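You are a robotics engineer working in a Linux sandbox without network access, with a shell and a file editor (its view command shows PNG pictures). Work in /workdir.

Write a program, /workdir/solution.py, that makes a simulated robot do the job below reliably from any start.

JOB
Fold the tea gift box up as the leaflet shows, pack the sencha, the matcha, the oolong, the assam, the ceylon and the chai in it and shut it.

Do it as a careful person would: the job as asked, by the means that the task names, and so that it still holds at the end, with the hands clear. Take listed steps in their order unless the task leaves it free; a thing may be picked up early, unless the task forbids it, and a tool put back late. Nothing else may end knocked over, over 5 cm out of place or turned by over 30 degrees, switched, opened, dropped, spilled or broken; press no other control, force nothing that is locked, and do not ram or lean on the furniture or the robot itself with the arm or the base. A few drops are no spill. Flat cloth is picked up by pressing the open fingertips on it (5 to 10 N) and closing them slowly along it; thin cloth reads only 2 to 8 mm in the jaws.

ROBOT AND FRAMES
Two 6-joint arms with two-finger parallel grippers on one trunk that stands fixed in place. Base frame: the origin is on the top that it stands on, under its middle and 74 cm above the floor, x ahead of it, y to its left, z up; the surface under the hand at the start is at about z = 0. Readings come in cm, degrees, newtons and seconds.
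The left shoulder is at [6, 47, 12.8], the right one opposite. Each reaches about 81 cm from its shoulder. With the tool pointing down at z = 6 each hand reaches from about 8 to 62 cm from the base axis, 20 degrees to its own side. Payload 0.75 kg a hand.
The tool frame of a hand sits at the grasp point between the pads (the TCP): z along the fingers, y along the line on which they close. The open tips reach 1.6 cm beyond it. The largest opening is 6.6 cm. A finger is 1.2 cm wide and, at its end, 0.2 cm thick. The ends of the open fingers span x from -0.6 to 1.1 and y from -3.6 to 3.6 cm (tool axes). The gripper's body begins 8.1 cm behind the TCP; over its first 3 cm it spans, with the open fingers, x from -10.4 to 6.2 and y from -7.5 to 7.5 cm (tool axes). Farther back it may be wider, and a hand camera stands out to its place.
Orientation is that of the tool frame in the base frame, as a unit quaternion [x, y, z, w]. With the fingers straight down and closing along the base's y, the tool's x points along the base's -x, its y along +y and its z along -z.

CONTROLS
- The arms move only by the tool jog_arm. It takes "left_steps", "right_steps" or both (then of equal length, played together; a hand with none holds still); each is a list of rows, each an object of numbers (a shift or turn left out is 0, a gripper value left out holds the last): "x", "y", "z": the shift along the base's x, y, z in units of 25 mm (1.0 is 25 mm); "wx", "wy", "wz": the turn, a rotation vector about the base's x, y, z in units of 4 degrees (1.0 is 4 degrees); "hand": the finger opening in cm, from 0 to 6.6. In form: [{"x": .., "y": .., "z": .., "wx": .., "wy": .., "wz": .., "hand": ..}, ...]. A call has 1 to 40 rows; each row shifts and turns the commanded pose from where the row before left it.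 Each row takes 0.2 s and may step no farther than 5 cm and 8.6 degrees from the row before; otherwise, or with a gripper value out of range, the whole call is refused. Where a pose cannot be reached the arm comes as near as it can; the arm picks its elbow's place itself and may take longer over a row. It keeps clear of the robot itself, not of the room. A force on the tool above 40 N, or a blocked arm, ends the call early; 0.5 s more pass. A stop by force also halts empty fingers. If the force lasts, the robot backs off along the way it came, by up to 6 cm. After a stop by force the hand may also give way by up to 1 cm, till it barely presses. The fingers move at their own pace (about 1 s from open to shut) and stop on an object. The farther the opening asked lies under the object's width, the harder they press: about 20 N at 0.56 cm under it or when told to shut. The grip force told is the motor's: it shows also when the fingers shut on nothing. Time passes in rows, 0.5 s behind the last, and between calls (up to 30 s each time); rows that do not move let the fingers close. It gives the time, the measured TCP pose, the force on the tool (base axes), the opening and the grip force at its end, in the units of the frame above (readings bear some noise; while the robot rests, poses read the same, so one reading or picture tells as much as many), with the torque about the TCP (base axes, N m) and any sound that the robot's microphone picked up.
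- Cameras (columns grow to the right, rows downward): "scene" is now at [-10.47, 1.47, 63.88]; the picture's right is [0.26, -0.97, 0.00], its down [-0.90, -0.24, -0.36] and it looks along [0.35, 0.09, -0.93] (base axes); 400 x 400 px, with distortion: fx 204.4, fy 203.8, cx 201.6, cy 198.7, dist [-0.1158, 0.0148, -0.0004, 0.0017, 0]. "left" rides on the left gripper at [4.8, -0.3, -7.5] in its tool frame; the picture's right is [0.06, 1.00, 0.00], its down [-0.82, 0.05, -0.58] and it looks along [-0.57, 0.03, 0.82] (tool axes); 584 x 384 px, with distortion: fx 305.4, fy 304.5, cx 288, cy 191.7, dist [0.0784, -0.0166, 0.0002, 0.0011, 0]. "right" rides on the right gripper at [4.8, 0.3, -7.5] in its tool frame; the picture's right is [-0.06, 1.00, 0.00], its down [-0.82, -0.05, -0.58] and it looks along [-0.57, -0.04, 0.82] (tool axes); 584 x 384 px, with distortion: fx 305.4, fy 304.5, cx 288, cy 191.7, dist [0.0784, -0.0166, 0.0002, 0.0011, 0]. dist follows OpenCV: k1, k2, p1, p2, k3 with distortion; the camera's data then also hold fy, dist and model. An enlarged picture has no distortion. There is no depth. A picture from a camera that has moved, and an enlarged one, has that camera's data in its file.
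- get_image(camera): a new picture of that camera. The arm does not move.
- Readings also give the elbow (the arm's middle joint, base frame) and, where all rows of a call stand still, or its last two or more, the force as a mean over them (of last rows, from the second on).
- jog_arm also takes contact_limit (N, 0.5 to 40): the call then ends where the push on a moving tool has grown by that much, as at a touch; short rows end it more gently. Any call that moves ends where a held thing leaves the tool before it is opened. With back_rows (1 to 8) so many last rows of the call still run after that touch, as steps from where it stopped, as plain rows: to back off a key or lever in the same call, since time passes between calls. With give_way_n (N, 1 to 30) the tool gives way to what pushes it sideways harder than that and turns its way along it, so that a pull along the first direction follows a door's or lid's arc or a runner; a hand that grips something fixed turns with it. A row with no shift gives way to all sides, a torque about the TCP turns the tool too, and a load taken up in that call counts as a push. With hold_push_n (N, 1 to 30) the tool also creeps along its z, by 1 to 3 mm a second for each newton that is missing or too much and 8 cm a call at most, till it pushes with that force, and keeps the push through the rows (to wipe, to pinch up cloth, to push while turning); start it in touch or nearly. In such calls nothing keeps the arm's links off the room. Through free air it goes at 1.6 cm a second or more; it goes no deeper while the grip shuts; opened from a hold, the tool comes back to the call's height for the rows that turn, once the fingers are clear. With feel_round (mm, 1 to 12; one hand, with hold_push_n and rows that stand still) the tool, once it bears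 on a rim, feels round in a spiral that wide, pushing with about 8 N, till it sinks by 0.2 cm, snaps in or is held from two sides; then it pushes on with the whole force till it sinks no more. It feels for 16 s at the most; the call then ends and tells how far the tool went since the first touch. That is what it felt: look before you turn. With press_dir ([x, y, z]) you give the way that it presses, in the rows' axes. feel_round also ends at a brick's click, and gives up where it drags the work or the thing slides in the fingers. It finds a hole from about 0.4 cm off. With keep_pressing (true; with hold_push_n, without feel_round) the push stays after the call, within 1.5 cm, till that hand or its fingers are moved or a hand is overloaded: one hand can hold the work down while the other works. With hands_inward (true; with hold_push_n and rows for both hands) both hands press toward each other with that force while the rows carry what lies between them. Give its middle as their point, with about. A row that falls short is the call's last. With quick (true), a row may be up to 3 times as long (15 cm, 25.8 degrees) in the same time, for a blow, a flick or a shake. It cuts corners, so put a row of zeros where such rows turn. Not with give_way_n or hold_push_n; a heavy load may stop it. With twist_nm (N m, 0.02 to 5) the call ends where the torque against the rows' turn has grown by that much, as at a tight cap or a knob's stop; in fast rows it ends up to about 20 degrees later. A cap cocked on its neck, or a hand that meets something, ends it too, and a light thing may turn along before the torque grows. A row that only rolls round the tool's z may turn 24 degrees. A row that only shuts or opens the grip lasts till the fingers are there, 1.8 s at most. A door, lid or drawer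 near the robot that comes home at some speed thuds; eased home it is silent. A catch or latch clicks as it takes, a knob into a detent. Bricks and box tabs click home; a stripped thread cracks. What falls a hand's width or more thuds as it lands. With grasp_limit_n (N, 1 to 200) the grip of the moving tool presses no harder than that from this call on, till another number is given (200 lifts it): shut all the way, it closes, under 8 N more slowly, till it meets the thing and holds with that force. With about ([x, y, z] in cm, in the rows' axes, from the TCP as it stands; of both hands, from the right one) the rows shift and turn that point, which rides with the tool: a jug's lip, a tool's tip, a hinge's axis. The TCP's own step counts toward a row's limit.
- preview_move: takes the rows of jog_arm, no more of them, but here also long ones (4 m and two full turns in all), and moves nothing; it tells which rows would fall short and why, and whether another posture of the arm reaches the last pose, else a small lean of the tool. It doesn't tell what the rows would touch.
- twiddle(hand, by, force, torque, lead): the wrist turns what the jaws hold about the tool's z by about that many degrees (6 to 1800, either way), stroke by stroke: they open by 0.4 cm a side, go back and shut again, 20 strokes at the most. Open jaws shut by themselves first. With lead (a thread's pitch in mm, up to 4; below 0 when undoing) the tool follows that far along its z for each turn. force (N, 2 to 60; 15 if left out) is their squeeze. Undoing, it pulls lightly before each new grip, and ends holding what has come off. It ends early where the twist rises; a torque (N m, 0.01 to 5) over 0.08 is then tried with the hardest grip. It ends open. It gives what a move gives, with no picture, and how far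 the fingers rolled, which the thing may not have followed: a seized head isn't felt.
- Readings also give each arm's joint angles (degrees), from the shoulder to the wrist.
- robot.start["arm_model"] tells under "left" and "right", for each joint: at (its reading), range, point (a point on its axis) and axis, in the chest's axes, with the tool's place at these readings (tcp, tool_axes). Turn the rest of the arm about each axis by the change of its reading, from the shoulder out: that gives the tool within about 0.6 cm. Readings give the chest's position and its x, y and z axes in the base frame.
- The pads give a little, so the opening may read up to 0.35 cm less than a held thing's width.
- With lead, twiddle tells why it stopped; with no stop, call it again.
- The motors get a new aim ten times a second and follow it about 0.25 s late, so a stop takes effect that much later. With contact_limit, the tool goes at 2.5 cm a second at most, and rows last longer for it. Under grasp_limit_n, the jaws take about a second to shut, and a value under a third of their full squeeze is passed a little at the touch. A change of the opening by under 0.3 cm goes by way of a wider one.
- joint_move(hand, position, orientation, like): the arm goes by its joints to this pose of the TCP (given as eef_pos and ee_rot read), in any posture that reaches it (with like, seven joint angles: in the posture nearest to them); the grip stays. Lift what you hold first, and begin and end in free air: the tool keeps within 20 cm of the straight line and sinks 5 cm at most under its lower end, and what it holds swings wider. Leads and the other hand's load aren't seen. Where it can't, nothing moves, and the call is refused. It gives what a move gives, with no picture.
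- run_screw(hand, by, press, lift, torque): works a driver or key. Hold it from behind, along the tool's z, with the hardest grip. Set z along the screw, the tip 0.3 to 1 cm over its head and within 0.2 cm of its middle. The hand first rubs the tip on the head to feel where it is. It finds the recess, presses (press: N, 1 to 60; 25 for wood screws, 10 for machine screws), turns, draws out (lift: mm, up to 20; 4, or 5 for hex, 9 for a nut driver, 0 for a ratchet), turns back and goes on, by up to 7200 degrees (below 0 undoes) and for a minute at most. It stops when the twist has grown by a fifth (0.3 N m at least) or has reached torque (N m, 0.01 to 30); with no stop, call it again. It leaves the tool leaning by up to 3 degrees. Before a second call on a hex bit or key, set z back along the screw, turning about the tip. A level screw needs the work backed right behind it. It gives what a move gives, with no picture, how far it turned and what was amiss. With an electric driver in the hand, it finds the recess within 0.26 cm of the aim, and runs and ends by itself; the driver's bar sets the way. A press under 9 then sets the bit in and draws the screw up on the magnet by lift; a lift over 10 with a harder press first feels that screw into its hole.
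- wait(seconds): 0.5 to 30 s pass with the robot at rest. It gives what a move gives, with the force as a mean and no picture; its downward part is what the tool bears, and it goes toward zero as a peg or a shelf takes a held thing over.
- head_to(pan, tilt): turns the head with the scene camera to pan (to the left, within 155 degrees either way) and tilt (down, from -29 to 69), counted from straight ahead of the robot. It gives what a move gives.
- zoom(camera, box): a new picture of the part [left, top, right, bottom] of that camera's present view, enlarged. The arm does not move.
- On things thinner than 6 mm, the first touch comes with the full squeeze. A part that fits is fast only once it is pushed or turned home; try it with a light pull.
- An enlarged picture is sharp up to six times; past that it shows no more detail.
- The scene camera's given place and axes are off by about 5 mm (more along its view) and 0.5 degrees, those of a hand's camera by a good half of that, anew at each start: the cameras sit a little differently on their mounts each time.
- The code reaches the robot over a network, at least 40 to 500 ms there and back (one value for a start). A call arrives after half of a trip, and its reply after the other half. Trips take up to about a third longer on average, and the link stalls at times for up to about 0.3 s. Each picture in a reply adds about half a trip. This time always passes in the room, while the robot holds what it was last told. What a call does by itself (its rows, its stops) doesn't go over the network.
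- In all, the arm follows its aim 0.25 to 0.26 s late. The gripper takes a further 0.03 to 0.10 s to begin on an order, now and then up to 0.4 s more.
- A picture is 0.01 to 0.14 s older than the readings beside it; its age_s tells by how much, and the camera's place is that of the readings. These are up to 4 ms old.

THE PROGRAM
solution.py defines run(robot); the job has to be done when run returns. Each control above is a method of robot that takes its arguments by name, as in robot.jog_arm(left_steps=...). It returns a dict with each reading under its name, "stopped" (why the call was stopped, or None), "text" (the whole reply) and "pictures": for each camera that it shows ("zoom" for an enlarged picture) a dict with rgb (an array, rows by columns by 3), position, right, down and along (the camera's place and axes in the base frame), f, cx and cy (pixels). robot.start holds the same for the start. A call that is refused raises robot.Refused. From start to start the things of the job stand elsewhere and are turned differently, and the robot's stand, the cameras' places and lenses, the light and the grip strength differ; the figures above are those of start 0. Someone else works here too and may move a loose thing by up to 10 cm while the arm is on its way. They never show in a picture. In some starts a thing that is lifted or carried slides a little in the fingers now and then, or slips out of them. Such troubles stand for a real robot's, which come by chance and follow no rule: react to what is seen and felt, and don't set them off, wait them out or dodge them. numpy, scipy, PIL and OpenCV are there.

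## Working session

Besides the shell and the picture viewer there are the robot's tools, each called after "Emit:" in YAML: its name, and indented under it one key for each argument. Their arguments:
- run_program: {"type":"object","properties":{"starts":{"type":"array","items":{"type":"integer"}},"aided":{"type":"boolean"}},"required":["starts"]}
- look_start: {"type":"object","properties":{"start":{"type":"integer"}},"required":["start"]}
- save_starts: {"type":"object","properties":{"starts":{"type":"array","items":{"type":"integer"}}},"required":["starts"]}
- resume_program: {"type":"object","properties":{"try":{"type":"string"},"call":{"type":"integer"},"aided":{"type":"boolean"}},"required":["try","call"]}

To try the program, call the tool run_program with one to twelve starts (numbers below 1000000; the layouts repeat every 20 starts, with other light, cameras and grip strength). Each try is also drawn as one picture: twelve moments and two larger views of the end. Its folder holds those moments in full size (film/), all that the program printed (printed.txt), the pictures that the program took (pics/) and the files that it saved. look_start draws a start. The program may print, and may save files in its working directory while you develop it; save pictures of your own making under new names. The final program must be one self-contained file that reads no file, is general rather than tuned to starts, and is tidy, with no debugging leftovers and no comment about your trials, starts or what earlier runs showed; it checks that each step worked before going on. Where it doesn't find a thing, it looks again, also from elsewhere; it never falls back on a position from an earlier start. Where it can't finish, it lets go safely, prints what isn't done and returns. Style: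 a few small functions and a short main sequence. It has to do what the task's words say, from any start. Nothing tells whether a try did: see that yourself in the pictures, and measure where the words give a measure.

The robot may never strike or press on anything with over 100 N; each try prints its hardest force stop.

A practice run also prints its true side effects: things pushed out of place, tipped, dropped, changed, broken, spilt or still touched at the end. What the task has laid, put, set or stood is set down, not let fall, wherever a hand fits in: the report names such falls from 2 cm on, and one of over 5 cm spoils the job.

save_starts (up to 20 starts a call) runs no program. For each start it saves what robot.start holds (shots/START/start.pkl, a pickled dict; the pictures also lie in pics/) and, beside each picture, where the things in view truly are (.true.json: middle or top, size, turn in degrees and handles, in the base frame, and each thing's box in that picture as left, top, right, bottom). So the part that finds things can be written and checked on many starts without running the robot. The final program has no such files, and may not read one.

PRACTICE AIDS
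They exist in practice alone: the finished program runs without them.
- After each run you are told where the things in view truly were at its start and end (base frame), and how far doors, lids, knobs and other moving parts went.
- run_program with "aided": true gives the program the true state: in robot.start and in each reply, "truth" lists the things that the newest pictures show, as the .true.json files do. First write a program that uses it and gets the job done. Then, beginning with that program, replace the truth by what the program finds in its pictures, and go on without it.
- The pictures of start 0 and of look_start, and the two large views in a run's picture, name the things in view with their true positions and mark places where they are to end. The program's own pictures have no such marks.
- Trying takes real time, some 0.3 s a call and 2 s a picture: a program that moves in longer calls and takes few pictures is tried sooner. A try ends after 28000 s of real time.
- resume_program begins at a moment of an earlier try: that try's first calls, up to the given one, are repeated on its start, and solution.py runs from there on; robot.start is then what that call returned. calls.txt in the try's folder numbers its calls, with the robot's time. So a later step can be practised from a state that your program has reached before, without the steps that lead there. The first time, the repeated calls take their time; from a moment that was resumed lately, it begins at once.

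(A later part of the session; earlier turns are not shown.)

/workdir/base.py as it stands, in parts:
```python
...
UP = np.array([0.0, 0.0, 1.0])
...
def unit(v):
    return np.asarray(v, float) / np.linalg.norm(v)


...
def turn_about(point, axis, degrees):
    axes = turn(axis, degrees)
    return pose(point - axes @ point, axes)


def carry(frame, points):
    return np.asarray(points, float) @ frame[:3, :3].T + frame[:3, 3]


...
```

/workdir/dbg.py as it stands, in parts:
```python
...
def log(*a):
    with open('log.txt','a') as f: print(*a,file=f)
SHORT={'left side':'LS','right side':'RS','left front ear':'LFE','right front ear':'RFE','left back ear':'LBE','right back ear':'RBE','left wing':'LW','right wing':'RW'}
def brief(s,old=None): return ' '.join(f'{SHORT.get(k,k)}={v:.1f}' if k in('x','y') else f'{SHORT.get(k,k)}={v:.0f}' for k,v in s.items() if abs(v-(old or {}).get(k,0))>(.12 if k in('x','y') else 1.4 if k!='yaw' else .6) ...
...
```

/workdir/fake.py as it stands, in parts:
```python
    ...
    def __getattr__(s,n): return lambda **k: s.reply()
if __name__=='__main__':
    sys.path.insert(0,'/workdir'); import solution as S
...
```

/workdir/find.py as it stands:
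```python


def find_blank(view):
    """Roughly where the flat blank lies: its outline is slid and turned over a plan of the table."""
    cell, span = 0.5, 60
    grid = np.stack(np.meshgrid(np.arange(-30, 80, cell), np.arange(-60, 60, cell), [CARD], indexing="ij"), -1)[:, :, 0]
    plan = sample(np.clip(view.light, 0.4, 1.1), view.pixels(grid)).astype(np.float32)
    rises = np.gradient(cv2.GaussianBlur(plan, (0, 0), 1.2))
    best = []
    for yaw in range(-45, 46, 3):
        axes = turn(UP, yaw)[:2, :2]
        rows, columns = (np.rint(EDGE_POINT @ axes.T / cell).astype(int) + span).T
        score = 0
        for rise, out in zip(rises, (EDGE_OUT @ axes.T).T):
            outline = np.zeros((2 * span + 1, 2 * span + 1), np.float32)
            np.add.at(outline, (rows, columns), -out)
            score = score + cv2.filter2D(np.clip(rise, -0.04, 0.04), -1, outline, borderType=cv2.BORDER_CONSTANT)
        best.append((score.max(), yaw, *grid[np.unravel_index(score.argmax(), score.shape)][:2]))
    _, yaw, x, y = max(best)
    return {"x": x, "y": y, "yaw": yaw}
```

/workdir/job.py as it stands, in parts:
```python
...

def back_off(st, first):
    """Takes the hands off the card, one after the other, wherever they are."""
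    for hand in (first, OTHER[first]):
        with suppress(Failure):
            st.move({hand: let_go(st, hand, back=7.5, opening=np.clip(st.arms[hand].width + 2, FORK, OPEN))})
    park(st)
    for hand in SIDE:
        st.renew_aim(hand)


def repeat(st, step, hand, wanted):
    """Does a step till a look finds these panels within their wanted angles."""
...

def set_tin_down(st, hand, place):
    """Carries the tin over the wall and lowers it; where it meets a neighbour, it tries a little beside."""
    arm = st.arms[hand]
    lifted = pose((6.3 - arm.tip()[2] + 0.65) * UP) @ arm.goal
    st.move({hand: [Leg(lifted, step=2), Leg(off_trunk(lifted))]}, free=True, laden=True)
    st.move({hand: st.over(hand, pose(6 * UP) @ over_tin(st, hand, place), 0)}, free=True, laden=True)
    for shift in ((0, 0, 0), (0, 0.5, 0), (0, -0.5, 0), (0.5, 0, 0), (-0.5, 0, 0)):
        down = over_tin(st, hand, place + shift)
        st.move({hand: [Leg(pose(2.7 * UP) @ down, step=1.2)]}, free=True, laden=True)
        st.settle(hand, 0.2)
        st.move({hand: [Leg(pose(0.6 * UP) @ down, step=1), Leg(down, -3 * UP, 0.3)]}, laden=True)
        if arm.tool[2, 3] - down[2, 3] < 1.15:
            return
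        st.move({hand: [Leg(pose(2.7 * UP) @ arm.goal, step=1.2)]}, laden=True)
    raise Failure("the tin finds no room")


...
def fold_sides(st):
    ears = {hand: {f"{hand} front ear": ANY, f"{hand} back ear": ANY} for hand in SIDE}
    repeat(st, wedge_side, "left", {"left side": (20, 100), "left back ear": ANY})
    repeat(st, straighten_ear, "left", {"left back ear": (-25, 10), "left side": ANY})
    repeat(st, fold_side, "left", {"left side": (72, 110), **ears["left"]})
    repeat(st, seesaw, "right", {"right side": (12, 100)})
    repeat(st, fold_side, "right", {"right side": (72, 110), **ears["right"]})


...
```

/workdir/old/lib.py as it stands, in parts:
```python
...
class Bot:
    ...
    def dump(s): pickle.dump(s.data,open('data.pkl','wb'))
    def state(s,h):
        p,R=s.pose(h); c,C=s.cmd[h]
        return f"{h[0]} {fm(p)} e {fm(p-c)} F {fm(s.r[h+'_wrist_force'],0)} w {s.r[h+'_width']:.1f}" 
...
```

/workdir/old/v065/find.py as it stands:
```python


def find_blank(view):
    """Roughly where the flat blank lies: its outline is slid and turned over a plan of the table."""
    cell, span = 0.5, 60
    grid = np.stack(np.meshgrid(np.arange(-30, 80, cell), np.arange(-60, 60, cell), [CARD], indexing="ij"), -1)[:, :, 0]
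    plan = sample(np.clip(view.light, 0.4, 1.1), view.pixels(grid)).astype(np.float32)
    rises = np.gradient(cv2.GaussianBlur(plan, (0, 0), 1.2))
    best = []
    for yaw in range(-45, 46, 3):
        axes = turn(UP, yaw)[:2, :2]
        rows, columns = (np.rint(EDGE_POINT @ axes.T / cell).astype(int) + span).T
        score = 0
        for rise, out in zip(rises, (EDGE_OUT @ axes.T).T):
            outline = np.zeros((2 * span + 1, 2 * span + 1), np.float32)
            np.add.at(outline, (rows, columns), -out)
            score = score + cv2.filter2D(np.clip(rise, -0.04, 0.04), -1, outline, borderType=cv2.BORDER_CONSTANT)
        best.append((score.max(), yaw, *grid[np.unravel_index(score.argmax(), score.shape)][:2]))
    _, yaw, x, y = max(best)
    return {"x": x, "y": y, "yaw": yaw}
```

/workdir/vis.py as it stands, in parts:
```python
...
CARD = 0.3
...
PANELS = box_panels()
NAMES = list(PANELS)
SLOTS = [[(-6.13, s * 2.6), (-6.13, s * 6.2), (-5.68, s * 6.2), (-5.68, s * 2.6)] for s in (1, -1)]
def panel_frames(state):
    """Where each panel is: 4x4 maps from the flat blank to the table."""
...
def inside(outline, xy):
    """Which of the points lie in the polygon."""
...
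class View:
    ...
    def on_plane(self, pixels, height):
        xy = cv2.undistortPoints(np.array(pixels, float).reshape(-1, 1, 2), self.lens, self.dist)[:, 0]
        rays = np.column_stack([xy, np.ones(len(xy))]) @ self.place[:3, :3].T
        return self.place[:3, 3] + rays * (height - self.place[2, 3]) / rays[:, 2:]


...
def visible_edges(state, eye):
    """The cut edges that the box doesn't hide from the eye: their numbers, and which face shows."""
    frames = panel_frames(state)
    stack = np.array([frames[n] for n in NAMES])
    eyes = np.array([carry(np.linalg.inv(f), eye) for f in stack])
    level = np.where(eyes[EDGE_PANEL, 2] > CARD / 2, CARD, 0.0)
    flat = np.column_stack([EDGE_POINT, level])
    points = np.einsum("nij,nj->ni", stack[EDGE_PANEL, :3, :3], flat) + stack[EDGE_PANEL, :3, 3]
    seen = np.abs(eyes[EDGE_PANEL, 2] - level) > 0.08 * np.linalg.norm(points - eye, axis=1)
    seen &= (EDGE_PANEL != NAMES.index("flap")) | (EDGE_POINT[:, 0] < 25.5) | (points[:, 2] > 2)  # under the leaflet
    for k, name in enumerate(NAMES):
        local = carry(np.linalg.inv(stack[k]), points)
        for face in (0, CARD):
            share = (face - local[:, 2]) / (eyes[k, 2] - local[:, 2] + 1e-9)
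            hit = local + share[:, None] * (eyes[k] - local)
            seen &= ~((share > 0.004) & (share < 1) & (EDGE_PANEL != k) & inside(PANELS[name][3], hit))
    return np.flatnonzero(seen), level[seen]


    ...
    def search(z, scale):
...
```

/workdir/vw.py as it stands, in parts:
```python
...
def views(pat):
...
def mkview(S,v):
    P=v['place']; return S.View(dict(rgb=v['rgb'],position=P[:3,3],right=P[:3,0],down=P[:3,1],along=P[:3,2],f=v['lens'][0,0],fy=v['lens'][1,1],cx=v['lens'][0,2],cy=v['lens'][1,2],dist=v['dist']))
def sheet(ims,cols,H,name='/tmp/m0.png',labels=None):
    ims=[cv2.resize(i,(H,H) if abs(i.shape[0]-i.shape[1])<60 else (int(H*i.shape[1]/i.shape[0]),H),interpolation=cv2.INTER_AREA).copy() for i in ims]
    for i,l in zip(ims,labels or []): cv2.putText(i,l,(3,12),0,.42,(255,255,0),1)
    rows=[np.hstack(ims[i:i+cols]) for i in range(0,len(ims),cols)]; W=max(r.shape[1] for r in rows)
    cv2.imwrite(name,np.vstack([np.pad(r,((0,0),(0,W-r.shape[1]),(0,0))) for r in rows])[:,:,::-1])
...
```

View /tmp/m0.png

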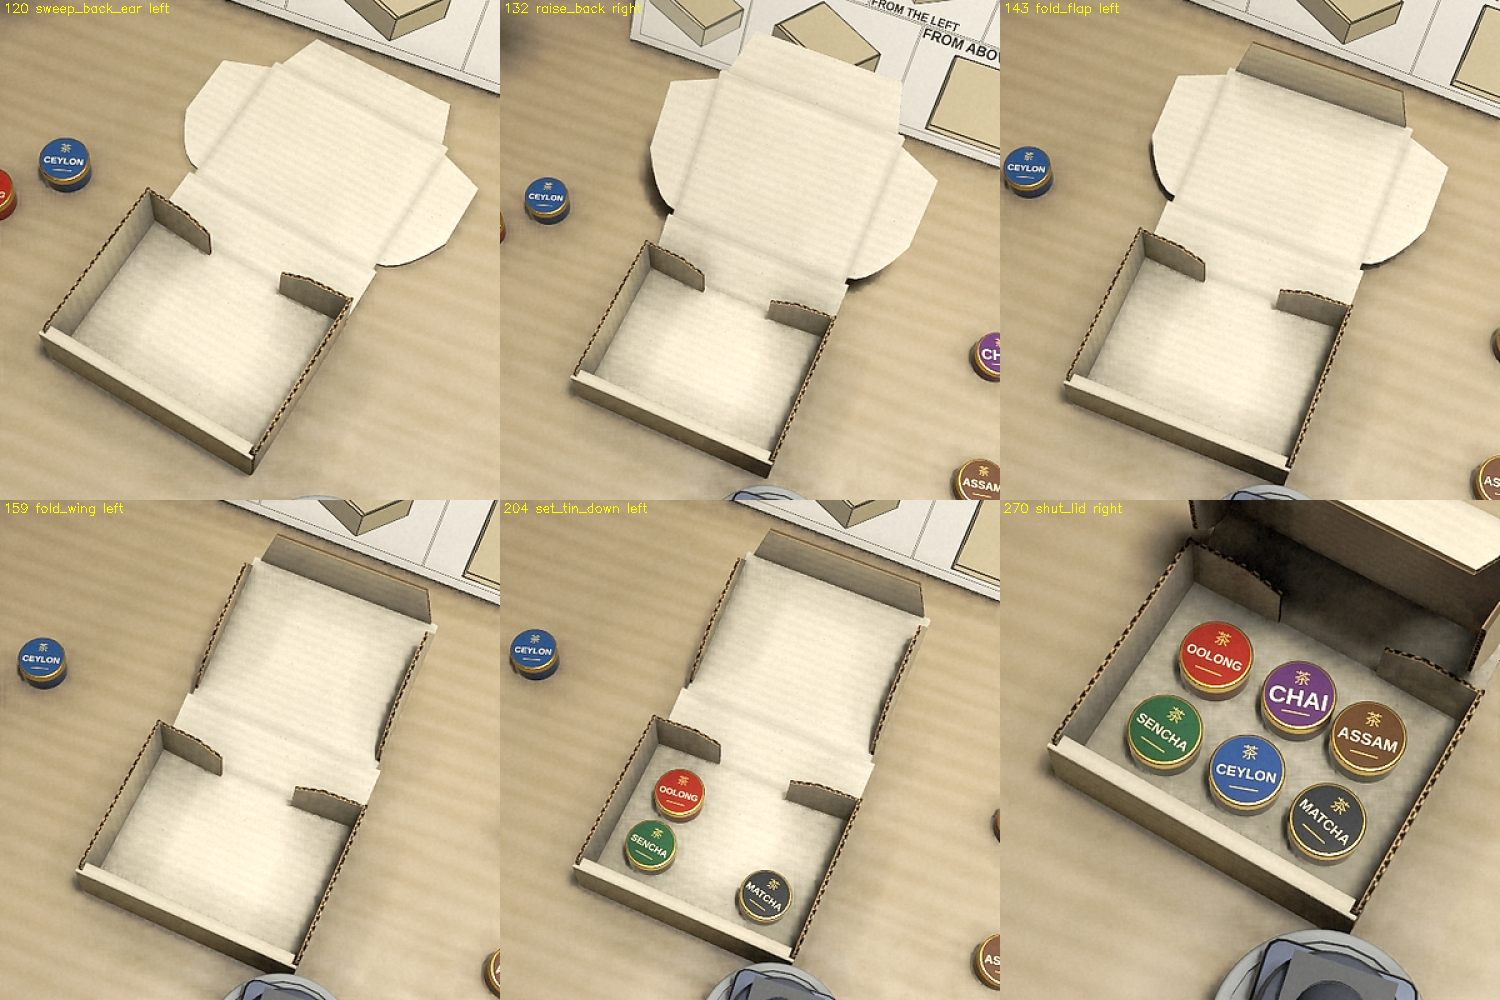

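View /tmp/m1.png

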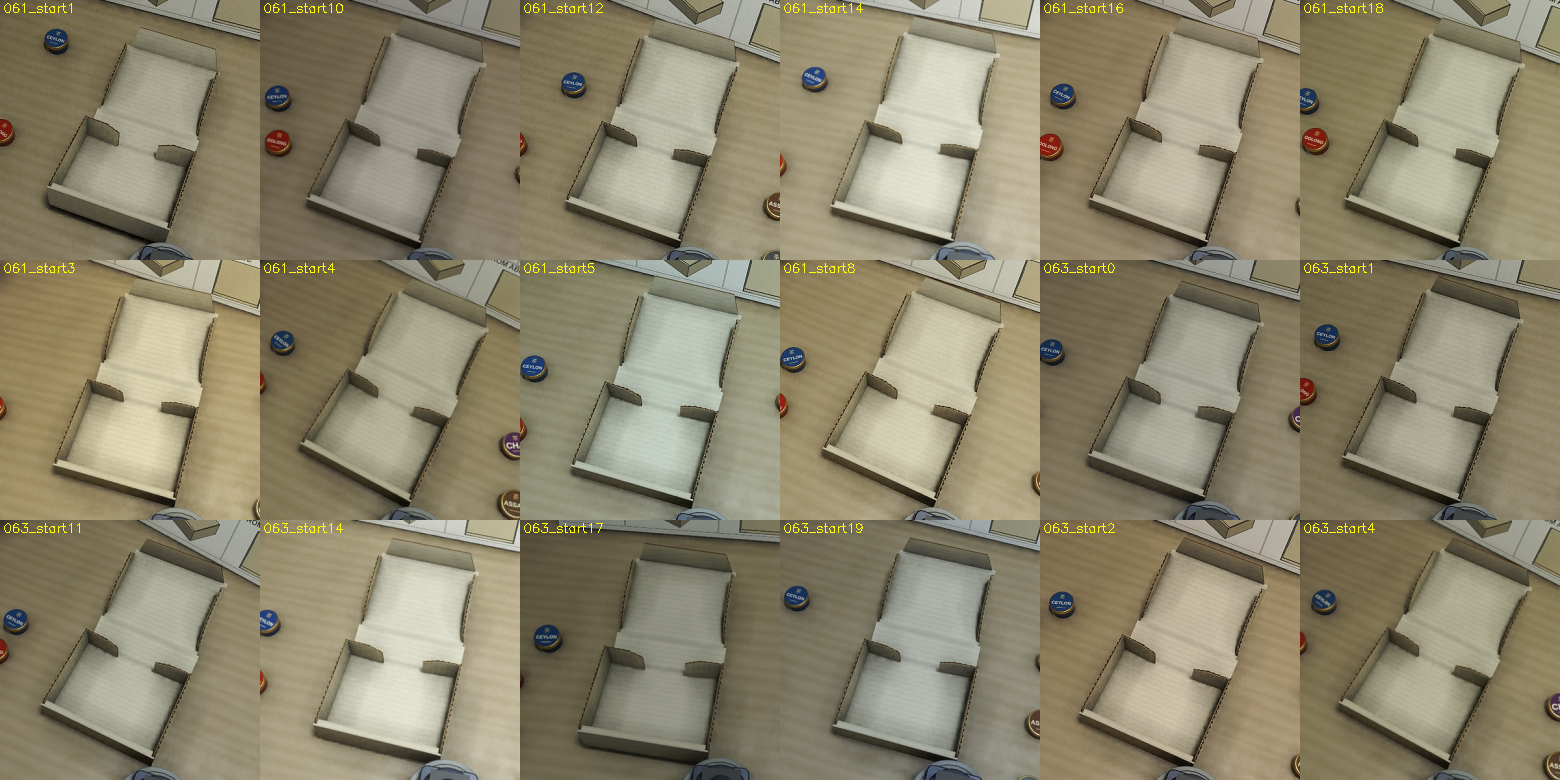

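```bash
cd /workdir; cat > see.py <<'E'


# ---------------------------------------------------------------- seeing how the box is folded

TABLE_SHADE, CUT_SHADE = 0.68, 0.42  # against card that lies flat


def card_faces():
    """The faces of each panel, as a slab of card: corners, outward direction and whether it is a cut through the card."""
    faces = {}
    for name in NAMES:
        ring = np.array(PANELS[name][3])
        faces[name] = [(np.c_[ring, np.full(len(ring), z)], UP * np.sign(z - CARD / 2), False) for z in (0, CARD)]
        for a, b in zip(ring, np.roll(ring, -1, 0)):
            out, middle = unit([b[1] - a[1], a[0] - b[0]]), (a + b)[None] / 2
            out = -out if inside(ring, middle + 0.05 * out)[0] else out
            cut = not any(inside(PANELS[n][3], middle + 0.05 * out)[0] for n in NAMES)
            faces[name].append((np.array([(*a, 0), (*b, 0), (*b, CARD), (*a, CARD)]), np.r_[out, 0], cut))
    faces["floor"] += [(np.c_[slot, [CARD] * 4], UP, True) for slot in SLOTS]
    return [(NAMES.index(name), *face) for name in NAMES for face in faces[name]]


FACE_PANEL, FACE_CORNERS, FACE_OUT, FACE_CUT = (np.array(column, object if k == 1 else None) for k, column in enumerate(zip(*card_faces())))
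CORNERS = np.vstack(FACE_CORNERS).astype(float)
FACE_START = np.r_[0, np.cumsum([len(c) for c in FACE_CORNERS])]
CORNER_PANEL = np.repeat(FACE_PANEL, np.diff(FACE_START))
PANEL_START = np.searchsorted(CORNER_PANEL, range(len(NAMES)))


def far_to_near(frames, corners, eye):
    """An order in which the panels can be drawn over each other."""
    levels = np.einsum("pk,pck->pc", frames[:, :3, 2], np.vstack([corners, eye]) - frames[:, None, :3, 3]) - CARD / 2
    levels = levels[:, :-1] * np.sign(levels[:, -1:])
    may_cover = (np.maximum.reduceat(levels, PANEL_START, 1) < 0.33) | (np.minimum.reduceat(levels, PANEL_START, 1) > -0.33).T
    waits = (may_cover & ~may_cover.T).astype(int)
    order = []
    for _ in NAMES:
        order.append(waits.sum(1).argmin())
        waits[:, order[-1]] = 0
        waits[order[-1], order[-1]] = 99
    return order


def sketch(view, state, fine=2):
    """The box as it would show in the view, by the logarithm of its shades."""
    frames, eye = np.array(list(panel_frames(state).values())), view.place[:3, 3]
    corners = np.einsum("nij,nj->ni", frames[CORNER_PANEL, :3, :3], CORNERS) + frames[CORNER_PANEL, :3, 3]
    out = np.einsum("nij,nj->ni", frames[FACE_PANEL, :3, :3], FACE_OUT)
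    shown = ((eye - corners[FACE_START[:-1]]) * out).sum(1) > 0
    shades = 200 + 100 * np.log(np.where(FACE_CUT, CUT_SHADE, np.interp(out[:, 2], SHADE_AT, SHADES)))
    pixels = np.rint(((view.pixels(corners) + 0.5) * fine - 0.5) * 16).astype(np.int32)
    image = np.full(np.multiply(view.light.shape, fine), 200 + 100 * np.log(TABLE_SHADE), np.uint8)
    for panel in far_to_near(frames, corners, eye):
        for k in np.flatnonzero(shown & (FACE_PANEL == panel)):
            cv2.fillPoly(image, [pixels[FACE_START[k]:FACE_START[k + 1]]], shades[k], shift=4)
    return cv2.resize(image, view.light.shape[::-1], interpolation=cv2.INTER_AREA).astype(np.float32) / 100


SHADE_AT, SHADES = (-0.5, 0, 0.5, 1), (0.35, 0.53, 0.85, 1)
E
cat base.py vis.py see.py find.py > /tmp/S.py; cat > /tmp/t.py <<'E'
import sys,time; sys.path[:0]=['/workdir','/tmp']
import S,numpy as np,cv2
from vw import *
V=[v for v in views('063_start2') if 'asked' in v]
ims=[]
for i in (4,11,15,19,23,31):
    v=V[i]; w=mkview(S,v); t=time.time()
    for _ in range(20): R=S.sketch(w,v['true'])
    print((time.time()-t)/20)
    g=(255*np.clip(w.light,0,1)).astype(np.uint8); r=(255*np.exp(R-2)).astype(np.uint8)
    ims+=[np.dstack([r]*3),np.dstack([g,r,r])]
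sheet(ims,4,400)
for v in views('06[13]_start*'):
    if v.get('asked') and 'tea gift box' in v['things']:
        z=v['things']['tea gift box']['centre'][2]
        if z>.25: print(v['run'],v['n'],v['step'],z,v['asked'])
E
python3 /tmp/t.py
```

```text
0.0016541242599487304
0.0015544056892395019
0.001474153995513916
0.001485157012939453
0.001585376262664795
0.001500248908996582
061_start1 51 seesaw right 0.4 ['right side']
061_start1 151 fold_flap left 0.8 ['flap', 'back']
061_start1 161 fold_wing right 0.4 ['right wing', 'back']
061_start1 169 fold_wing left 1.5 ['left wing', 'back']
061_start1 171 fold_wing left 1.5 ['back']
061_start10 45 seesaw right 0.3 ['right side']
061_start12 47 seesaw right 0.4 ['right side']
061_start14 46 seesaw right 0.3 ['right side']
061_start14 97 roll_front left 0.3 ['front', 'rim']
061_start3 46 seesaw right 0.3 ['right side']
061_start5 46 seesaw right 0.4 ['right side']
061_start6 46 seesaw right 0.3 ['right side']
061_start7 46 seesaw right 0.3 ['right side']
061_start8 45 seesaw right 0.4 ['right side']
063_start0 47 seesaw right 0.4 ['right side']
063_start0 98 roll_front left 0.4 ['front', 'rim']
063_start0 163 fold_wing left 0.6 ['left wing', 'back']
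063_start0 165 fold_wing left 0.6 ['back']
063_start1 47 seesaw right 0.6 ['right side']
063_start11 46 seesaw right 0.4 ['right side']
063_start13 45 seesaw right 0.4 ['right side']
063_start13 94 roll_front left 0.3 ['front', 'rim']
063_start14 48 seesaw right 0.3 ['right side']
063_start14 165 fold_wing left 0.6 ['left wing', 'back']
063_start14 167 fold_wing left 0.6 ['back']
063_start17 45 seesaw right 0.4 ['right side']
063_start17 160 fold_wing left 0.9 ['left wing', 'back']
063_start17 162 fold_wing left 0.9 ['back']
063_start19 48 seesaw right 0.3 ['right side']
063_start2 46 seesaw right 0.3 ['right side']
063_start2 94 roll_front left 0.3 ['front', 'rim']
063_start4 47 seesaw right 0.4 ['right side']
063_start6 47 seesaw right 0.3 ['right side']
063_start6 95 roll_front left 0.3 ['front', 'rim']
063_start9 48 seesaw right 0.3 ['right side']
063_start9 104 roll_front left 0.3 ['front', 'rim']
063_start9 185 fold_wing left 0.7 ['left wing', 'back']
063_start9 187 fold_wing left 0.7 ['back']
```

View /tmp/m0.png

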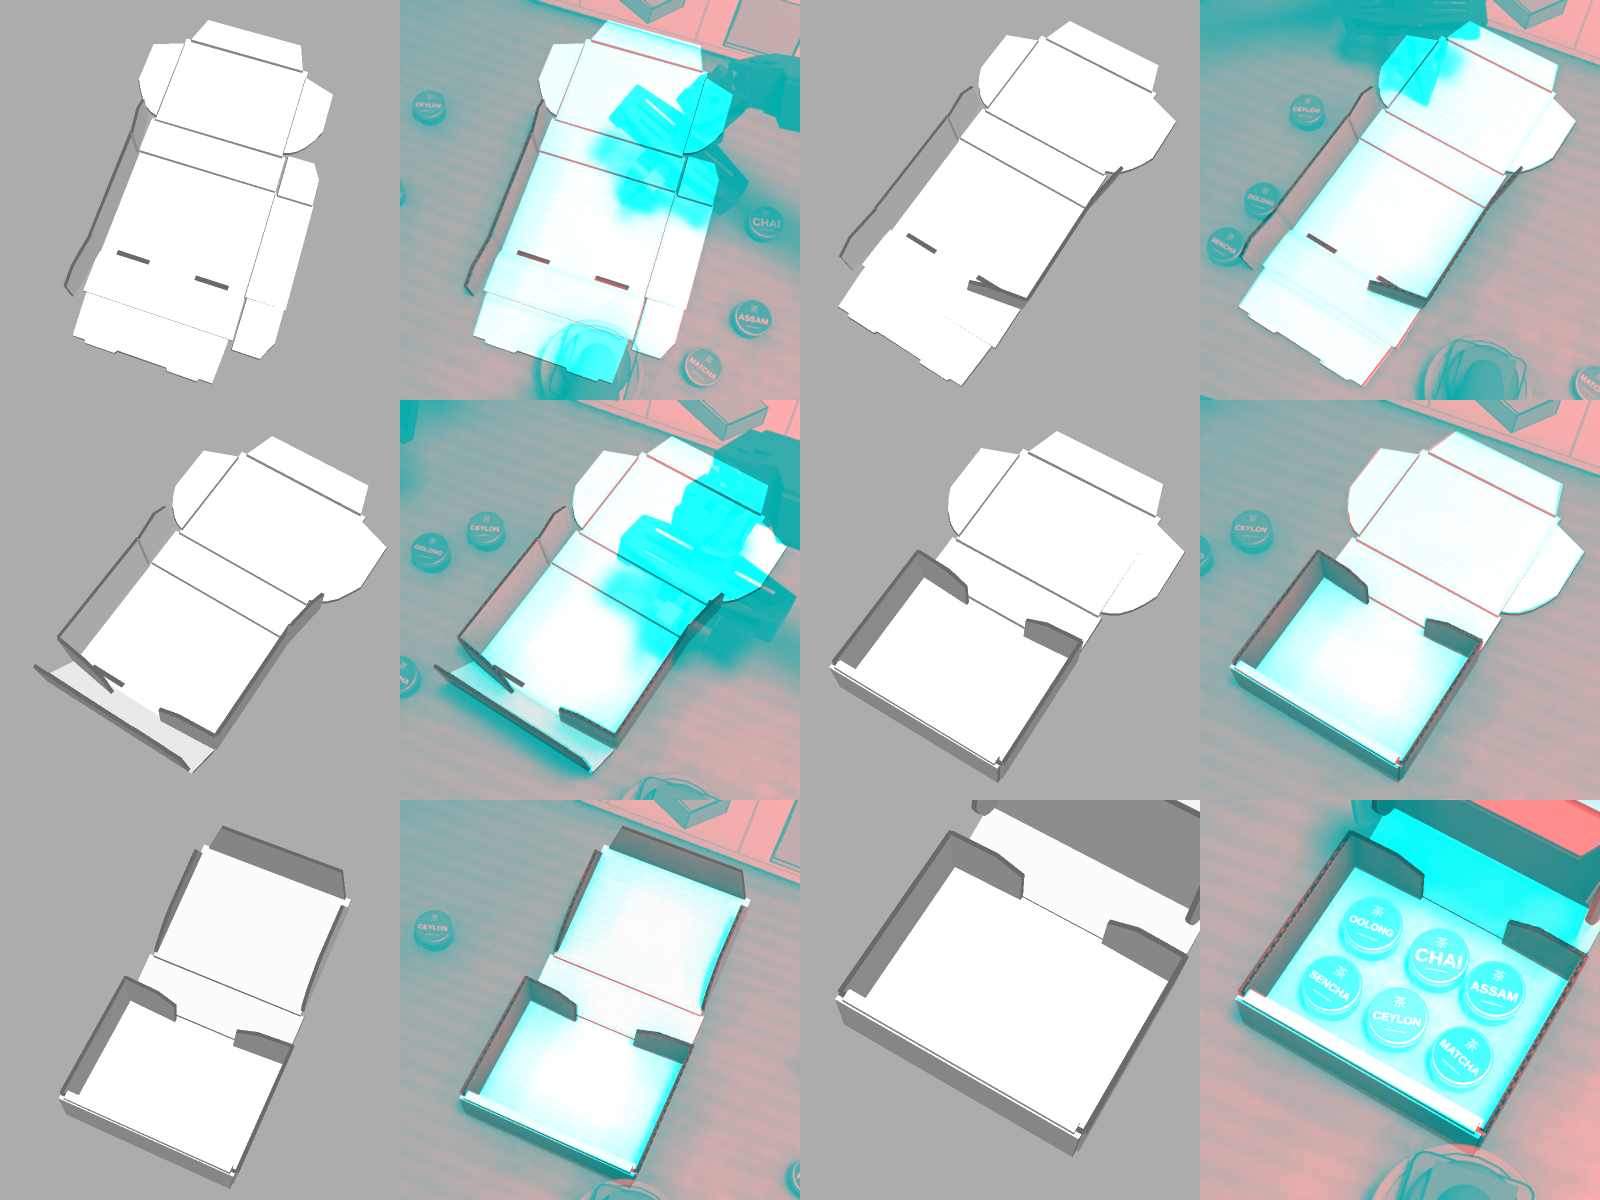

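```bash
cd /workdir; cat > see.py <<'E'


# ---------------------------------------------------------------- seeing how the box is folded

TABLE_SHADE, CUT_SHADE = 0.68, 0.42  # against card that lies flat
SHADE_AT, SHADES = (-0.5, 0, 0.5, 1), (0.35, 0.53, 0.85, 1)
EPS, FLOOR, PRIOR, SMOOTH = 0.03, 0.1, 1.0, 0.8


def card_faces():
    """The faces of each panel, as a slab of card: corners, outward direction and whether it is a cut through the card."""
    faces = {}
    for name in NAMES:
        ring = np.array(PANELS[name][3])
        faces[name] = [(np.c_[ring, np.full(len(ring), z)], UP * np.sign(z - CARD / 2), False) for z in (0, CARD)]
        for a, b in zip(ring, np.roll(ring, -1, 0)):
            out, middle = unit([b[1] - a[1], a[0] - b[0]]), (a + b)[None] / 2
            out = -out if inside(ring, middle + 0.05 * out)[0] else out
            if not any(inside(PANELS[n][3], middle + 0.05 * out)[0] for n in NAMES):
                faces[name].append((np.array([(*a, 0), (*b, 0), (*b, CARD), (*a, CARD)]), np.r_[out, 0], True))
    faces["floor"] += [(np.c_[slot, [CARD] * 4], UP, True) for slot in SLOTS]
    return [(NAMES.index(name), *face) for name in NAMES for face in faces[name]]


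FACE_PANEL, FACE_CORNERS, FACE_OUT, FACE_CUT = (np.array(column, object if k == 1 else None) for k, column in enumerate(zip(*card_faces())))
CORNERS = np.vstack(FACE_CORNERS).astype(float)
FACE_START = np.r_[0, np.cumsum([len(c) for c in FACE_CORNERS])]
CORNER_PANEL = np.repeat(FACE_PANEL, np.diff(FACE_START))
PANEL_START = np.searchsorted(CORNER_PANEL, range(len(NAMES)))


def far_to_near(frames, corners, eye):
    """An order in which the panels can be drawn over each other."""
    levels = np.einsum("pk,pck->pc", frames[:, :3, 2], np.vstack([corners, eye]) - frames[:, None, :3, 3]) - CARD / 2
    levels = levels[:, :-1] * np.sign(levels[:, -1:])
    may_cover = (np.maximum.reduceat(levels, PANEL_START, 1) < 0.33) | (np.minimum.reduceat(levels, PANEL_START, 1) > -0.33).T
    waits = (may_cover & ~may_cover.T).astype(int)
    order = []
    for _ in NAMES:
        order.append(waits.sum(1).argmin())
        waits[:, order[-1]] = 0
        waits[order[-1], order[-1]] = 99
    return order


def sketch(view, state, fine=2):
    """The box as it would show in the view, by the logarithm of its shades against the table."""
    frames, eye = np.array(list(panel_frames(state).values())), view.place[:3, 3]
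    frames = turn_about(carry(frames[0], (6.65, 0, 0)), frames[0, :3, 1], max(state.get("pitch", 0), 0)) @ frames
    corners = np.einsum("nij,nj->ni", frames[CORNER_PANEL, :3, :3], CORNERS) + frames[CORNER_PANEL, :3, 3]
    out = np.einsum("nij,nj->ni", frames[FACE_PANEL, :3, :3], FACE_OUT)
    shown = ((eye - corners[FACE_START[:-1]]) * out).sum(1) > 0
    shades = 128 + 100 * np.log(np.where(FACE_CUT, CUT_SHADE, np.interp(out[:, 2], SHADE_AT, SHADES)) / TABLE_SHADE)
    pixels = np.rint(((view.pixels(corners) + 0.5) * fine - 0.5) * 16).astype(np.int32)
    image = np.full(np.multiply(view.light.shape, fine), 128, np.uint8)
    for panel in far_to_near(frames, corners, eye):
        for k in np.flatnonzero(shown & (FACE_PANEL == panel)):
            cv2.fillPoly(image, [pixels[FACE_START[k]:FACE_START[k + 1]]], shades[k], shift=4)
    return (cv2.resize(image, view.light.shape[::-1], interpolation=cv2.INTER_AREA).astype(np.float32) - 128) / 100


def slopes_of(image, blur):
    return np.array(np.gradient(cv2.GaussianBlur(image, (0, 0), blur)))


def fit_folds(view, state, panels, moved):
    """Draws the box in many ways, and gives the state whose edges match the picture's best, and how well they do."""
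    edges = slopes_of(np.log(view.light + FLOOR), SMOOTH)
    edges *= view.clear / np.sqrt((edges ** 2).sum(0) + EPS ** 2)
    field = -np.gradient(edges[0], axis=0) - np.gradient(edges[1], axis=1)
    fields = {blur: cv2.GaussianBlur(field, (0, 0), blur) for blur in (2.5, 1.5, 0.8)}
    loose = {"x": moved, "y": moved, "yaw": 4 * moved, **{name: 3 for name in NAMES[1:] if state[name]}, **{name: 15 for name in panels}}
    expected = {**state, "pitch": 0}
    if state["left wing"] or state["flap"]:
        loose["pitch"] = 4

    def doubt(guess):
        return PRIOR * sum(np.log1p(((guess[key] - expected[key]) / spread) ** 2) for key, spread in loose.items())

    def placings(guess, turned):
        guess = {**guess, "yaw": guess["yaw"] + turned}
        match = cv2.matchTemplate(np.pad(fields[2.5], 50), sketch(view, guess), cv2.TM_CCORR)
        middle = view.pixels(np.array([guess["x"], guess["y"], 2]))
        x, y, _ = view.on_plane(middle + cv2.minMaxLoc(match)[3] - 50, 2)[0]
        return {**guess, "x": x, "y": y}

    def best(guesses, blur):
        return max(guesses, key=lambda guess: np.vdot(sketch(view, guess), fields[blur]) - doubt(guess))

    def varied(guess, key, shifts):
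        if key == "pitch":
            return [{**guess, "pitch": guess["pitch"] + d, "back": guess["back"] + d} for d in shifts]
        return [{**guess, key: guess[key] + d} for d in shifts]

    now = best([expected] + [placings(expected, turned) for turned in np.arange(-12, 13, 1.5)], 2.5)
    for key in sorted(panels, key=NAMES.index):
        now = best(varied(now, key, np.arange(-30, 150, 2) - now[key]), 1.5)
    for blur, size in ((1.5, 1), (0.8, 0.6), (0.8, 0.3)):
        for key in loose:
            now = best(varied(now, key, size * STEP.get(key, 2) * np.array([0, -1, 1, -2, 2, -3, 3])), blur)
    drawn = slopes_of(sketch(view, now), 0.8)
    return now, (drawn * edges).sum() / (np.hypot(*drawn) * view.clear).sum()


STEP = {"x": 0.12, "y": 0.12, "yaw": 0.5, "back": 1, "lid": 1, "pitch": 1.5}
E
cat > ev.py <<'E'
"""ev.py PATTERN [regex on step] : evaluates fit_folds on stored looks"""
import sys,time,os,re,pickle; sys.path[:0]=['/workdir','/tmp']
os.system('cd /workdir; cat base.py vis.py see.py find.py > /tmp/S.py')
import S,numpy as np,cv2
from vw import *
from multiprocessing import Pool
cv2.setNumThreads(1)
SH={'left side':'LS','right side':'RS','left front ear':'LFE','right front ear':'RFE','left back ear':'LBE','right back ear':'RBE','left wing':'LW','right wing':'RW'}
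def one(i):
    v=V[i]; t=time.time(); f,q=S.fit_folds(mkview(S,v),v['box'],v['asked'],v['moved']); return f,q,time.time()-t
def kind(v): return ','.join(SH.get(k,k) for k in v['asked'])+' '+v['step'].split()[0].replace('set_tin_down','tin').replace('back_off','BO')
def load(pat,rx='.',every=1):
    V=[v for v in views(pat) if 'asked' in v and re.search(rx,kind(v))]
    return V[::every]
def report(V,R,lim=8):
    G={}
    for v,(f,q,t) in zip(V,R):
        e={k:f[k]-v['true'][k] for k in ['x','y','yaw']+v['asked'] if k in v['seen']}
        G.setdefault(kind(v),[]).append((e,q,v,f))
    for g,L in G.items():
        keys=[k for k in ['x','y','yaw']+L[0][2]['asked']]
        s=''
        for k in keys:
            a=np.array([e[k] for e,*_ in L if k in e])
            if len(a): s+=f" {SH.get(k,k)} {np.median(a):.2f}±{a.std():.2f}" if k in 'xy' else f" {SH.get(k,k)} {np.median(a):.1f}±{a.std():.1f}"
        print(f'{g:28s} n{len(L)} q{min(x[1] for x in L):.2f}-{max(x[1] for x in L):.2f}{s}')
    n=0
    for i,(v,(f,q,t)) in enumerate(zip(V,R)):
        e={k:f[k]-v['true'][k] for k in ['x','y','yaw']+v['asked'] if k in v['seen']}
        bad={k:d for k,d in e.items() if abs(d)>{'x':.4,'y':.4,'yaw':2}.get(k,lim)}
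        if bad:
            n+=1
            if n<=MAXBAD: print('  BAD',i,v['run'],v['n'],kind(v),'q%.2f'%q,' '.join(f"{SH.get(k,k)}={f[k]:.1f}/{v['true'][k]:.1f}" for k in bad),'pitch %.0f'%f.get('pitch',0))
    print('bad',n,'of',len(V),'time',np.mean([r[2] for r in R]))
MAXBAD=40
if __name__=='__main__':
    V=load(sys.argv[1],sys.argv[2] if len(sys.argv)>2 else '.',int(sys.argv[3]) if len(sys.argv)>3 else 1)
    for a in sys.argv[4:]: exec(a,S.__dict__)
    with Pool(2) as p: R=p.map(one,range(len(V)))
    pickle.dump(R,open('/tmp/R.pkl','wb')); report(V,R)
E
export OMP_NUM_THREADS=1 OPENBLAS_NUM_THREADS=1; time python3 ev.py '063_start*'
```

```text
LBE lift_ear                 n11 q0.68-0.79 x -0.02±0.03 y -0.04±0.06 yaw 0.0±0.4 LBE -1.7±1.8
LS,LBE lift_ear              n11 q0.58-0.68 x 0.02±0.05 y -0.01±0.08 yaw -0.1±0.4 LS -0.5±28.5 LBE 92.8±47.2
LBE,LS straighten_ear        n11 q0.69-0.77 x -0.01±0.05 y -0.04±0.06 yaw -0.1±0.3 LBE -2.4±0.8 LS -1.2±0.8
LS fold_side                 n11 q0.70-0.77 x 0.02±0.04 y -0.04±0.06 yaw -0.1±0.3 LS -2.0±1.2
LS,LFE,LBE fold_side         n11 q0.66-0.76 x 0.01±0.05 y -0.06±0.06 yaw -0.1±0.3 LS 16.9±7.7 LBE 0.5±4.8
 seesaw                      n11 q0.74-0.81 x 0.00±0.08 y -0.15±0.05 yaw 0.0±0.4
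RS seesaw                    n22 q0.73-0.83 x 0.00±0.06 y -0.12±0.09 yaw 0.1±0.3 RS -1.0±12.7
RS fold_side                 n11 q0.78-0.84 x 0.01±0.05 y -0.12±0.08 yaw 0.0±0.3 RS -0.5±0.9
RS,RFE,RBE fold_side         n11 q0.79-0.84 x 0.01±0.08 y -0.10±0.06 yaw 0.1±0.4 RS 1.2±0.5 RBE 0.3±0.3
RS,RFE fold_front_ear        n13 q0.77-0.83 x -0.01±0.04 y -0.10±0.08 yaw -0.1±0.4
RFE,RS fold_front_ear        n12 q0.76-0.82 x -0.05±0.05 y -0.12±0.08 yaw 0.2±0.4
LS,LFE fold_front_ear        n11 q0.66-0.78 x 0.02±0.07 y -0.02±0.09 yaw 0.3±0.4
LFE,LS fold_front_ear        n11 q0.70-0.79 x -0.07±0.07 y -0.07±0.09 yaw 0.3±0.3
front,rim raise_front        n11 q0.60-0.74 x -0.06±0.30 y -0.10±0.11 yaw 0.2±0.5
front,rim roll_front         n11 q0.57-0.76 x -0.03±0.38 y -0.03±0.10 yaw 0.2±0.5 front 2.3±2.7 rim -0.6±2.5
 lock_front                  n11 q0.67-0.73 x 0.01±0.10 y 0.03±0.12 yaw -0.2±0.4
front,rim,inner lock_front   n11 q0.70-0.77 x -0.07±0.07 y -0.02±0.09 yaw -0.1±0.3 front 0.6±0.0 rim 13.1±21.3 inner -32.4±22.0
RBE sweep_back_ear           n11 q0.70-0.79 x -0.13±0.12 y -0.10±0.10 yaw -0.1±0.4
LBE sweep_back_ear           n11 q0.71-0.80 x -0.11±0.08 y -0.06±0.09 yaw 0.0±0.5 LBE -2.1±1.0
back,lid raise_back          n13 q0.60-0.80 x -0.05±0.09 y -0.00±0.10 yaw -0.1±0.4 back -0.5±7.6 lid -0.2±10.1
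flap,back fold_flap          n10 q0.49-0.78 x -0.17±0.09 y 0.10±0.14 yaw -0.3±0.4 flap 1.3±0.0 back 0.4±11.8
RW,back fold_wing            n10 q0.53-0.78 x -0.12±0.16 y 0.15±0.15 yaw -0.1±1.0 RW 7.2±5.0 back 0.6±11.4
LW,back fold_wing            n11 q0.60-0.75 x -0.09±0.16 y 0.13±0.12 yaw -0.6±0.7 LW 10.2±29.9 back -0.8±1.8
back fold_wing               n10 q0.62-0.78 x -0.12±0.19 y 0.07±0.12 yaw -0.2±0.8 back -1.3±1.8
back tin                     n60 q0.62-0.79 x -0.10±0.13 y 0.07±0.10 yaw -0.2±0.5 back -0.5±1.7
lid,back,flap shut_lid       n25 q0.38-0.69 x -0.18±0.21 y 0.15±0.43 yaw 0.3±0.4 lid 43.2±23.3 back -6.8±42.0 flap 30.2±14.3
LBE BO                       n9 q0.73-0.80 x -0.09±0.04 y 0.06±0.04 yaw -0.0±0.3 LBE -0.2±1.8
LS,LBE BO                    n3 q0.76-0.79 x -0.09±0.04 y 0.06±0.02 yaw -0.0±0.3 LS -10.1±0.0 LBE 0.4±0.2
back BO                      n1 q0.61-0.61 x -0.26±0.00 y 0.13±0.00 yaw 1.5±0.0 back -9.0±0.0
RFE,RS BO                    n1 q0.80-0.80 x 0.04±0.00 y -0.12±0.00 yaw -0.3±0.0
  BAD 1 063_start0 25 LS,LBE lift_ear q0.67 LBE=108.8/16.0 pitch 0
  BAD 4 063_start0 38 LS,LFE,LBE fold_side q0.71 LS=102.0/84.0 pitch 0
  BAD 7 063_start0 50 RS seesaw q0.76 RS=80.8/21.7 pitch 0
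  BAD 17 063_start0 114 front,rim,inner lock_front q0.72 rim=106.0/88.4 inner=54.6/90.7 pitch 0
  BAD 22 063_start0 155 RW,back fold_wing q0.71 RW=108.0/99.1 pitch 0
  BAD 31 063_start0 274 lid,back,flap shut_lid q0.52 y=8.1/7.7 flap=82.0/47.9 pitch 0
  BAD 33 063_start1 25 LS,LBE lift_ear q0.67 LBE=107.4/14.4 pitch 0
  BAD 36 063_start1 38 LS,LFE,LBE fold_side q0.70 LS=99.2/84.0 LBE=-4.6/-15.4 pitch 0
  BAD 49 063_start1 111 front,rim,inner lock_front q0.77 rim=101.2/88.1 inner=60.0/91.0 pitch 0
  BAD 54 063_start1 152 RW,back fold_wing q0.78 RW=107.8/99.4 pitch 0
  BAD 63 063_start1 267 lid,back,flap shut_lid q0.50 lid=90.0/46.6 flap=93.8/61.8 pitch 0
  BAD 64 063_start1 287 lid,back,flap shut_lid q0.50 lid=88.0/47.5 flap=90.0/61.8 pitch 0
  BAD 65 063_start1 307 lid,back,flap shut_lid q0.54 lid=108.0/47.3 flap=100.0/61.8 pitch 0
  BAD 67 063_start11 25 LS,LBE lift_ear q0.68 LBE=107.6/13.4 pitch 0
  BAD 70 063_start11 37 LS,LFE,LBE fold_side q0.72 LS=99.2/82.6 pitch 0
  BAD 85 063_start11 119 front,rim,inner lock_front q0.77 rim=103.2/88.7 inner=58.0/90.4 pitch 0
  BAD 90 063_start11 162 RW,back fold_wing q0.72 RW=105.6/97.5 pitch 0
  BAD 91 063_start11 173 LW,back fold_wing q0.75 LW=108.0/95.1 pitch 0
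  BAD 99 063_start11 286 lid,back,flap shut_lid q0.62 lid=90.6/47.4 flap=102.0/59.0 pitch 0
  BAD 100 063_start11 306 lid,back,flap shut_lid q0.62 lid=90.0/48.6 flap=102.0/59.0 pitch 0
  BAD 101 063_start11 326 lid,back,flap shut_lid q0.65 lid=76.0/48.2 flap=88.0/59.0 pitch 0
  BAD 103 063_start13 24 LS,LBE lift_ear q0.58 LS=103.4/46.0 pitch 0
  BAD 106 063_start13 36 LS,LFE,LBE fold_side q0.66 LS=102.6/82.1 pitch 0
  BAD 117 063_start13 94 front,rim roll_front q0.57 x=14.2/15.1 pitch 0
  BAD 119 063_start13 110 front,rim,inner lock_front q0.71 rim=106.6/88.4 inner=54.0/90.7 pitch 0
  BAD 122 063_start13 134 back,lid raise_back q0.60 back=23.0/-0.1 lid=0.0/37.4 pitch 0
  BAD 126 063_start14 25 LS,LBE lift_ear q0.65 LBE=108.8/15.4 pitch 0
  BAD 129 063_start14 39 LS,LFE,LBE fold_side q0.68 LS=100.0/83.1 pitch 0
  BAD 139 063_start14 92 front,rim raise_front q0.60 x=13.8/14.9 pitch 0
  BAD 140 063_start14 96 front,rim roll_front q0.60 x=13.7/14.8 front=52.0/43.0 pitch 0
  BAD 142 063_start14 112 front,rim,inner lock_front q0.72 rim=59.4/88.4 inner=102.0/90.7 pitch 0
  BAD 147 063_start14 157 RW,back fold_wing q0.67 RW=106.0/97.8 pitch 0
  BAD 148 063_start14 165 LW,back fold_wing q0.73 LW=106.8/96.6 pitch 1
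  BAD 156 063_start14 280 lid,back,flap shut_lid q0.61 lid=98.0/47.4 pitch 0
  BAD 157 063_start14 300 lid,back,flap shut_lid q0.57 lid=90.0/48.6 flap=90.8/57.0 pitch 0
  BAD 158 063_start14 320 lid,back,flap shut_lid q0.57 lid=90.0/48.3 flap=80.6/57.0 pitch 0
  BAD 162 063_start15 45 LS,LBE BO q0.79 LS=-10.0/0.1 pitch 0
  BAD 172 063_start17 24 LS,LBE lift_ear q0.67 LBE=108.8/14.3 pitch 0
  BAD 188 063_start17 111 front,rim,inner lock_front q0.74 rim=58.6/86.5 inner=104.0/92.6 pitch 0
  BAD 194 063_start17 160 LW,back fold_wing q0.60 x=11.7/12.2 LW=108.8/96.7 pitch 0
bad 78 of 376 time 0.7735492314429994
real	2m27.627s
user	4m39.479s
sys	0m10.334s
```

```bash
cd /workdir; cat > /tmp/t.py <<'E'
import sys,time; sys.path[:0]=['/workdir','/tmp']
import S,numpy as np,cv2,pickle
from vw import *
from ev import load,kind
V=load('063_start*'); R=pickle.load(open('/tmp/R.pkl','rb'))
rows={}
for v,(f,q,t) in list(zip(V,R))[::2]:
    if 'shut' in v['step'] or 'tin' in v['step']: continue
    w=mkview(S,v); st={**v['true'],**{k:v['box'][k] for k in S.NAMES[1:] if k not in v['seen']},**{k:f[k] for k in('x','y','yaw')}}
    frames=np.array(list(S.panel_frames(st).values())); eye=w.place[:3,3]
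    corners=np.einsum("nij,nj->ni", frames[S.CORNER_PANEL, :3, :3], S.CORNERS) + frames[S.CORNER_PANEL, :3, 3]
    out=np.einsum("nij,nj->ni", frames[S.FACE_PANEL, :3, :3], S.FACE_OUT); shown=((eye-corners[S.FACE_START[:-1]])*out).sum(1)>0
    px=np.rint(w.pixels(corners)*16).astype(np.int32); im=np.full((400,400),255,np.uint8)
    for p in S.far_to_near(frames,corners,eye):
        for k in np.flatnonzero(shown&(S.FACE_PANEL==p)): cv2.fillPoly(im,[px[S.FACE_START[k]:S.FACE_START[k+1]]],int(k),shift=4)
    near=(cv2.dilate((im<255).astype(np.uint8),np.ones((41,41)))>0)&(cv2.dilate((im<255).astype(np.uint8),np.ones((15,15)))==0)&(w.clear>0)
    T=np.median(w.light[near])
    for k in np.unique(im)[:-1]:
        m=(im==k)
        if not S.FACE_CUT[k]: m=cv2.erode(m.astype(np.uint8),np.ones((5,5)))>0
        m&=w.clear>0
        if m.sum()>(25 if S.FACE_CUT[k] else 60): rows.setdefault((S.NAMES[S.FACE_PANEL[k]] if not S.FACE_CUT[k] else 'cut',int(S.FACE_OUT[k][2]),round(out[k,2]*5)/5),[]).append(np.median(w.light[m])/T)
for k in sorted(rows,key=lambda k:(k[0]=='cut',k[2])):
    if len(rows[k])>3: print(k,len(rows[k]),np.percentile(rows[k],[10,50,90]).round(2))
E
python3 /tmp/t.py
```

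```text
('right front ear', -1, 0.0) 28 [0.42 0.47 0.76]
('front', -1, 0.0) 49 [0.38 0.41 0.44]
('left side', 1, 0.0) 49 [0.73 0.84 0.91]
('left back ear', 1, 0.0) 49 [0.46 0.51 1.01]
('right side', -1, 0.0) 29 [0.72 0.77 0.83]
('right back ear', -1, 0.0) 12 [0.77 0.81 0.84]
('right back ear', 1, 0.0) 38 [0.48 0.52 0.65]
('flap', 1, 0.0) 21 [0.63 0.72 0.82]
('left side', 1, 0.2) 68 [0.74 1.01 1.11]
('left front ear', 1, 0.2) 51 [0.89 0.96 1.01]
('left back ear', 1, 0.2) 54 [0.95 1.03 1.14]
('right wing', -1, 0.2) 4 [0.96 0.98 1.01]
('left side', 1, 0.6) 14 [1.3  1.36 1.45]
('left front ear', 1, 0.6) 14 [1.31 1.39 1.48]
('left back ear', 1, 0.6) 17 [1.28 1.35 1.43]
('front', 1, 0.8) 11 [1.1  1.18 1.24]
('back', 1, 0.8) 4 [1.35 1.36 1.37]
('lid', 1, 0.8) 6 [1.4  1.46 1.48]
('flap', 1, 0.8) 6 [1.4  1.46 1.48]
('left wing', 1, 0.8) 6 [1.37 1.41 1.43]
('right wing', 1, 0.8) 6 [1.47 1.53 1.54]
('floor', 1, 1.0) 145 [1.42 1.49 1.59]
('front', 1, 1.0) 85 [1.38 1.45 1.54]
('rim', 1, 1.0) 83 [1.21 1.37 1.46]
('inner', 1, 1.0) 85 [1.02 1.47 1.57]
('back', 1, 1.0) 141 [1.07 1.47 1.58]
('lid', 1, 1.0) 139 [1.39 1.49 1.59]
('flap', 1, 1.0) 117 [1.29 1.45 1.58]
('left side', 1, 1.0) 11 [1.37 1.4  1.5 ]
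('left front ear', 1, 1.0) 11 [1.24 1.41 1.55]
('left back ear', 1, 1.0) 11 [1.36 1.4  1.48]
('left wing', 1, 1.0) 129 [0.46 1.44 1.58]
('right side', 1, 1.0) 55 [1.48 1.53 1.66]
('right front ear', 1, 1.0) 55 [1.41 1.51 1.59]
('right wing', 1, 1.0) 101 [0.55 1.56 1.66]
('right back ear', 1, 1.0) 34 [0.31 1.5  1.55]
('rim', -1, 1.0) 49 [1.36 1.45 1.51]
('cut', 0, 0.0) 867 [0.61 0.92 1.17]
('cut', 0, 0.2) 56 [0.39 0.73 1.09]
('cut', 0, 0.4) 82 [0.48 0.73 1.01]
('cut', 0, 0.6) 77 [0.48 0.58 0.76]
('cut', 0, 0.8) 334 [0.57 0.7  1.11]
('cut', 1, 1.0) 178 [0.68 0.83 0.94]
('cut', 0, 1.0) 669 [0.52 0.68 1.03]
```

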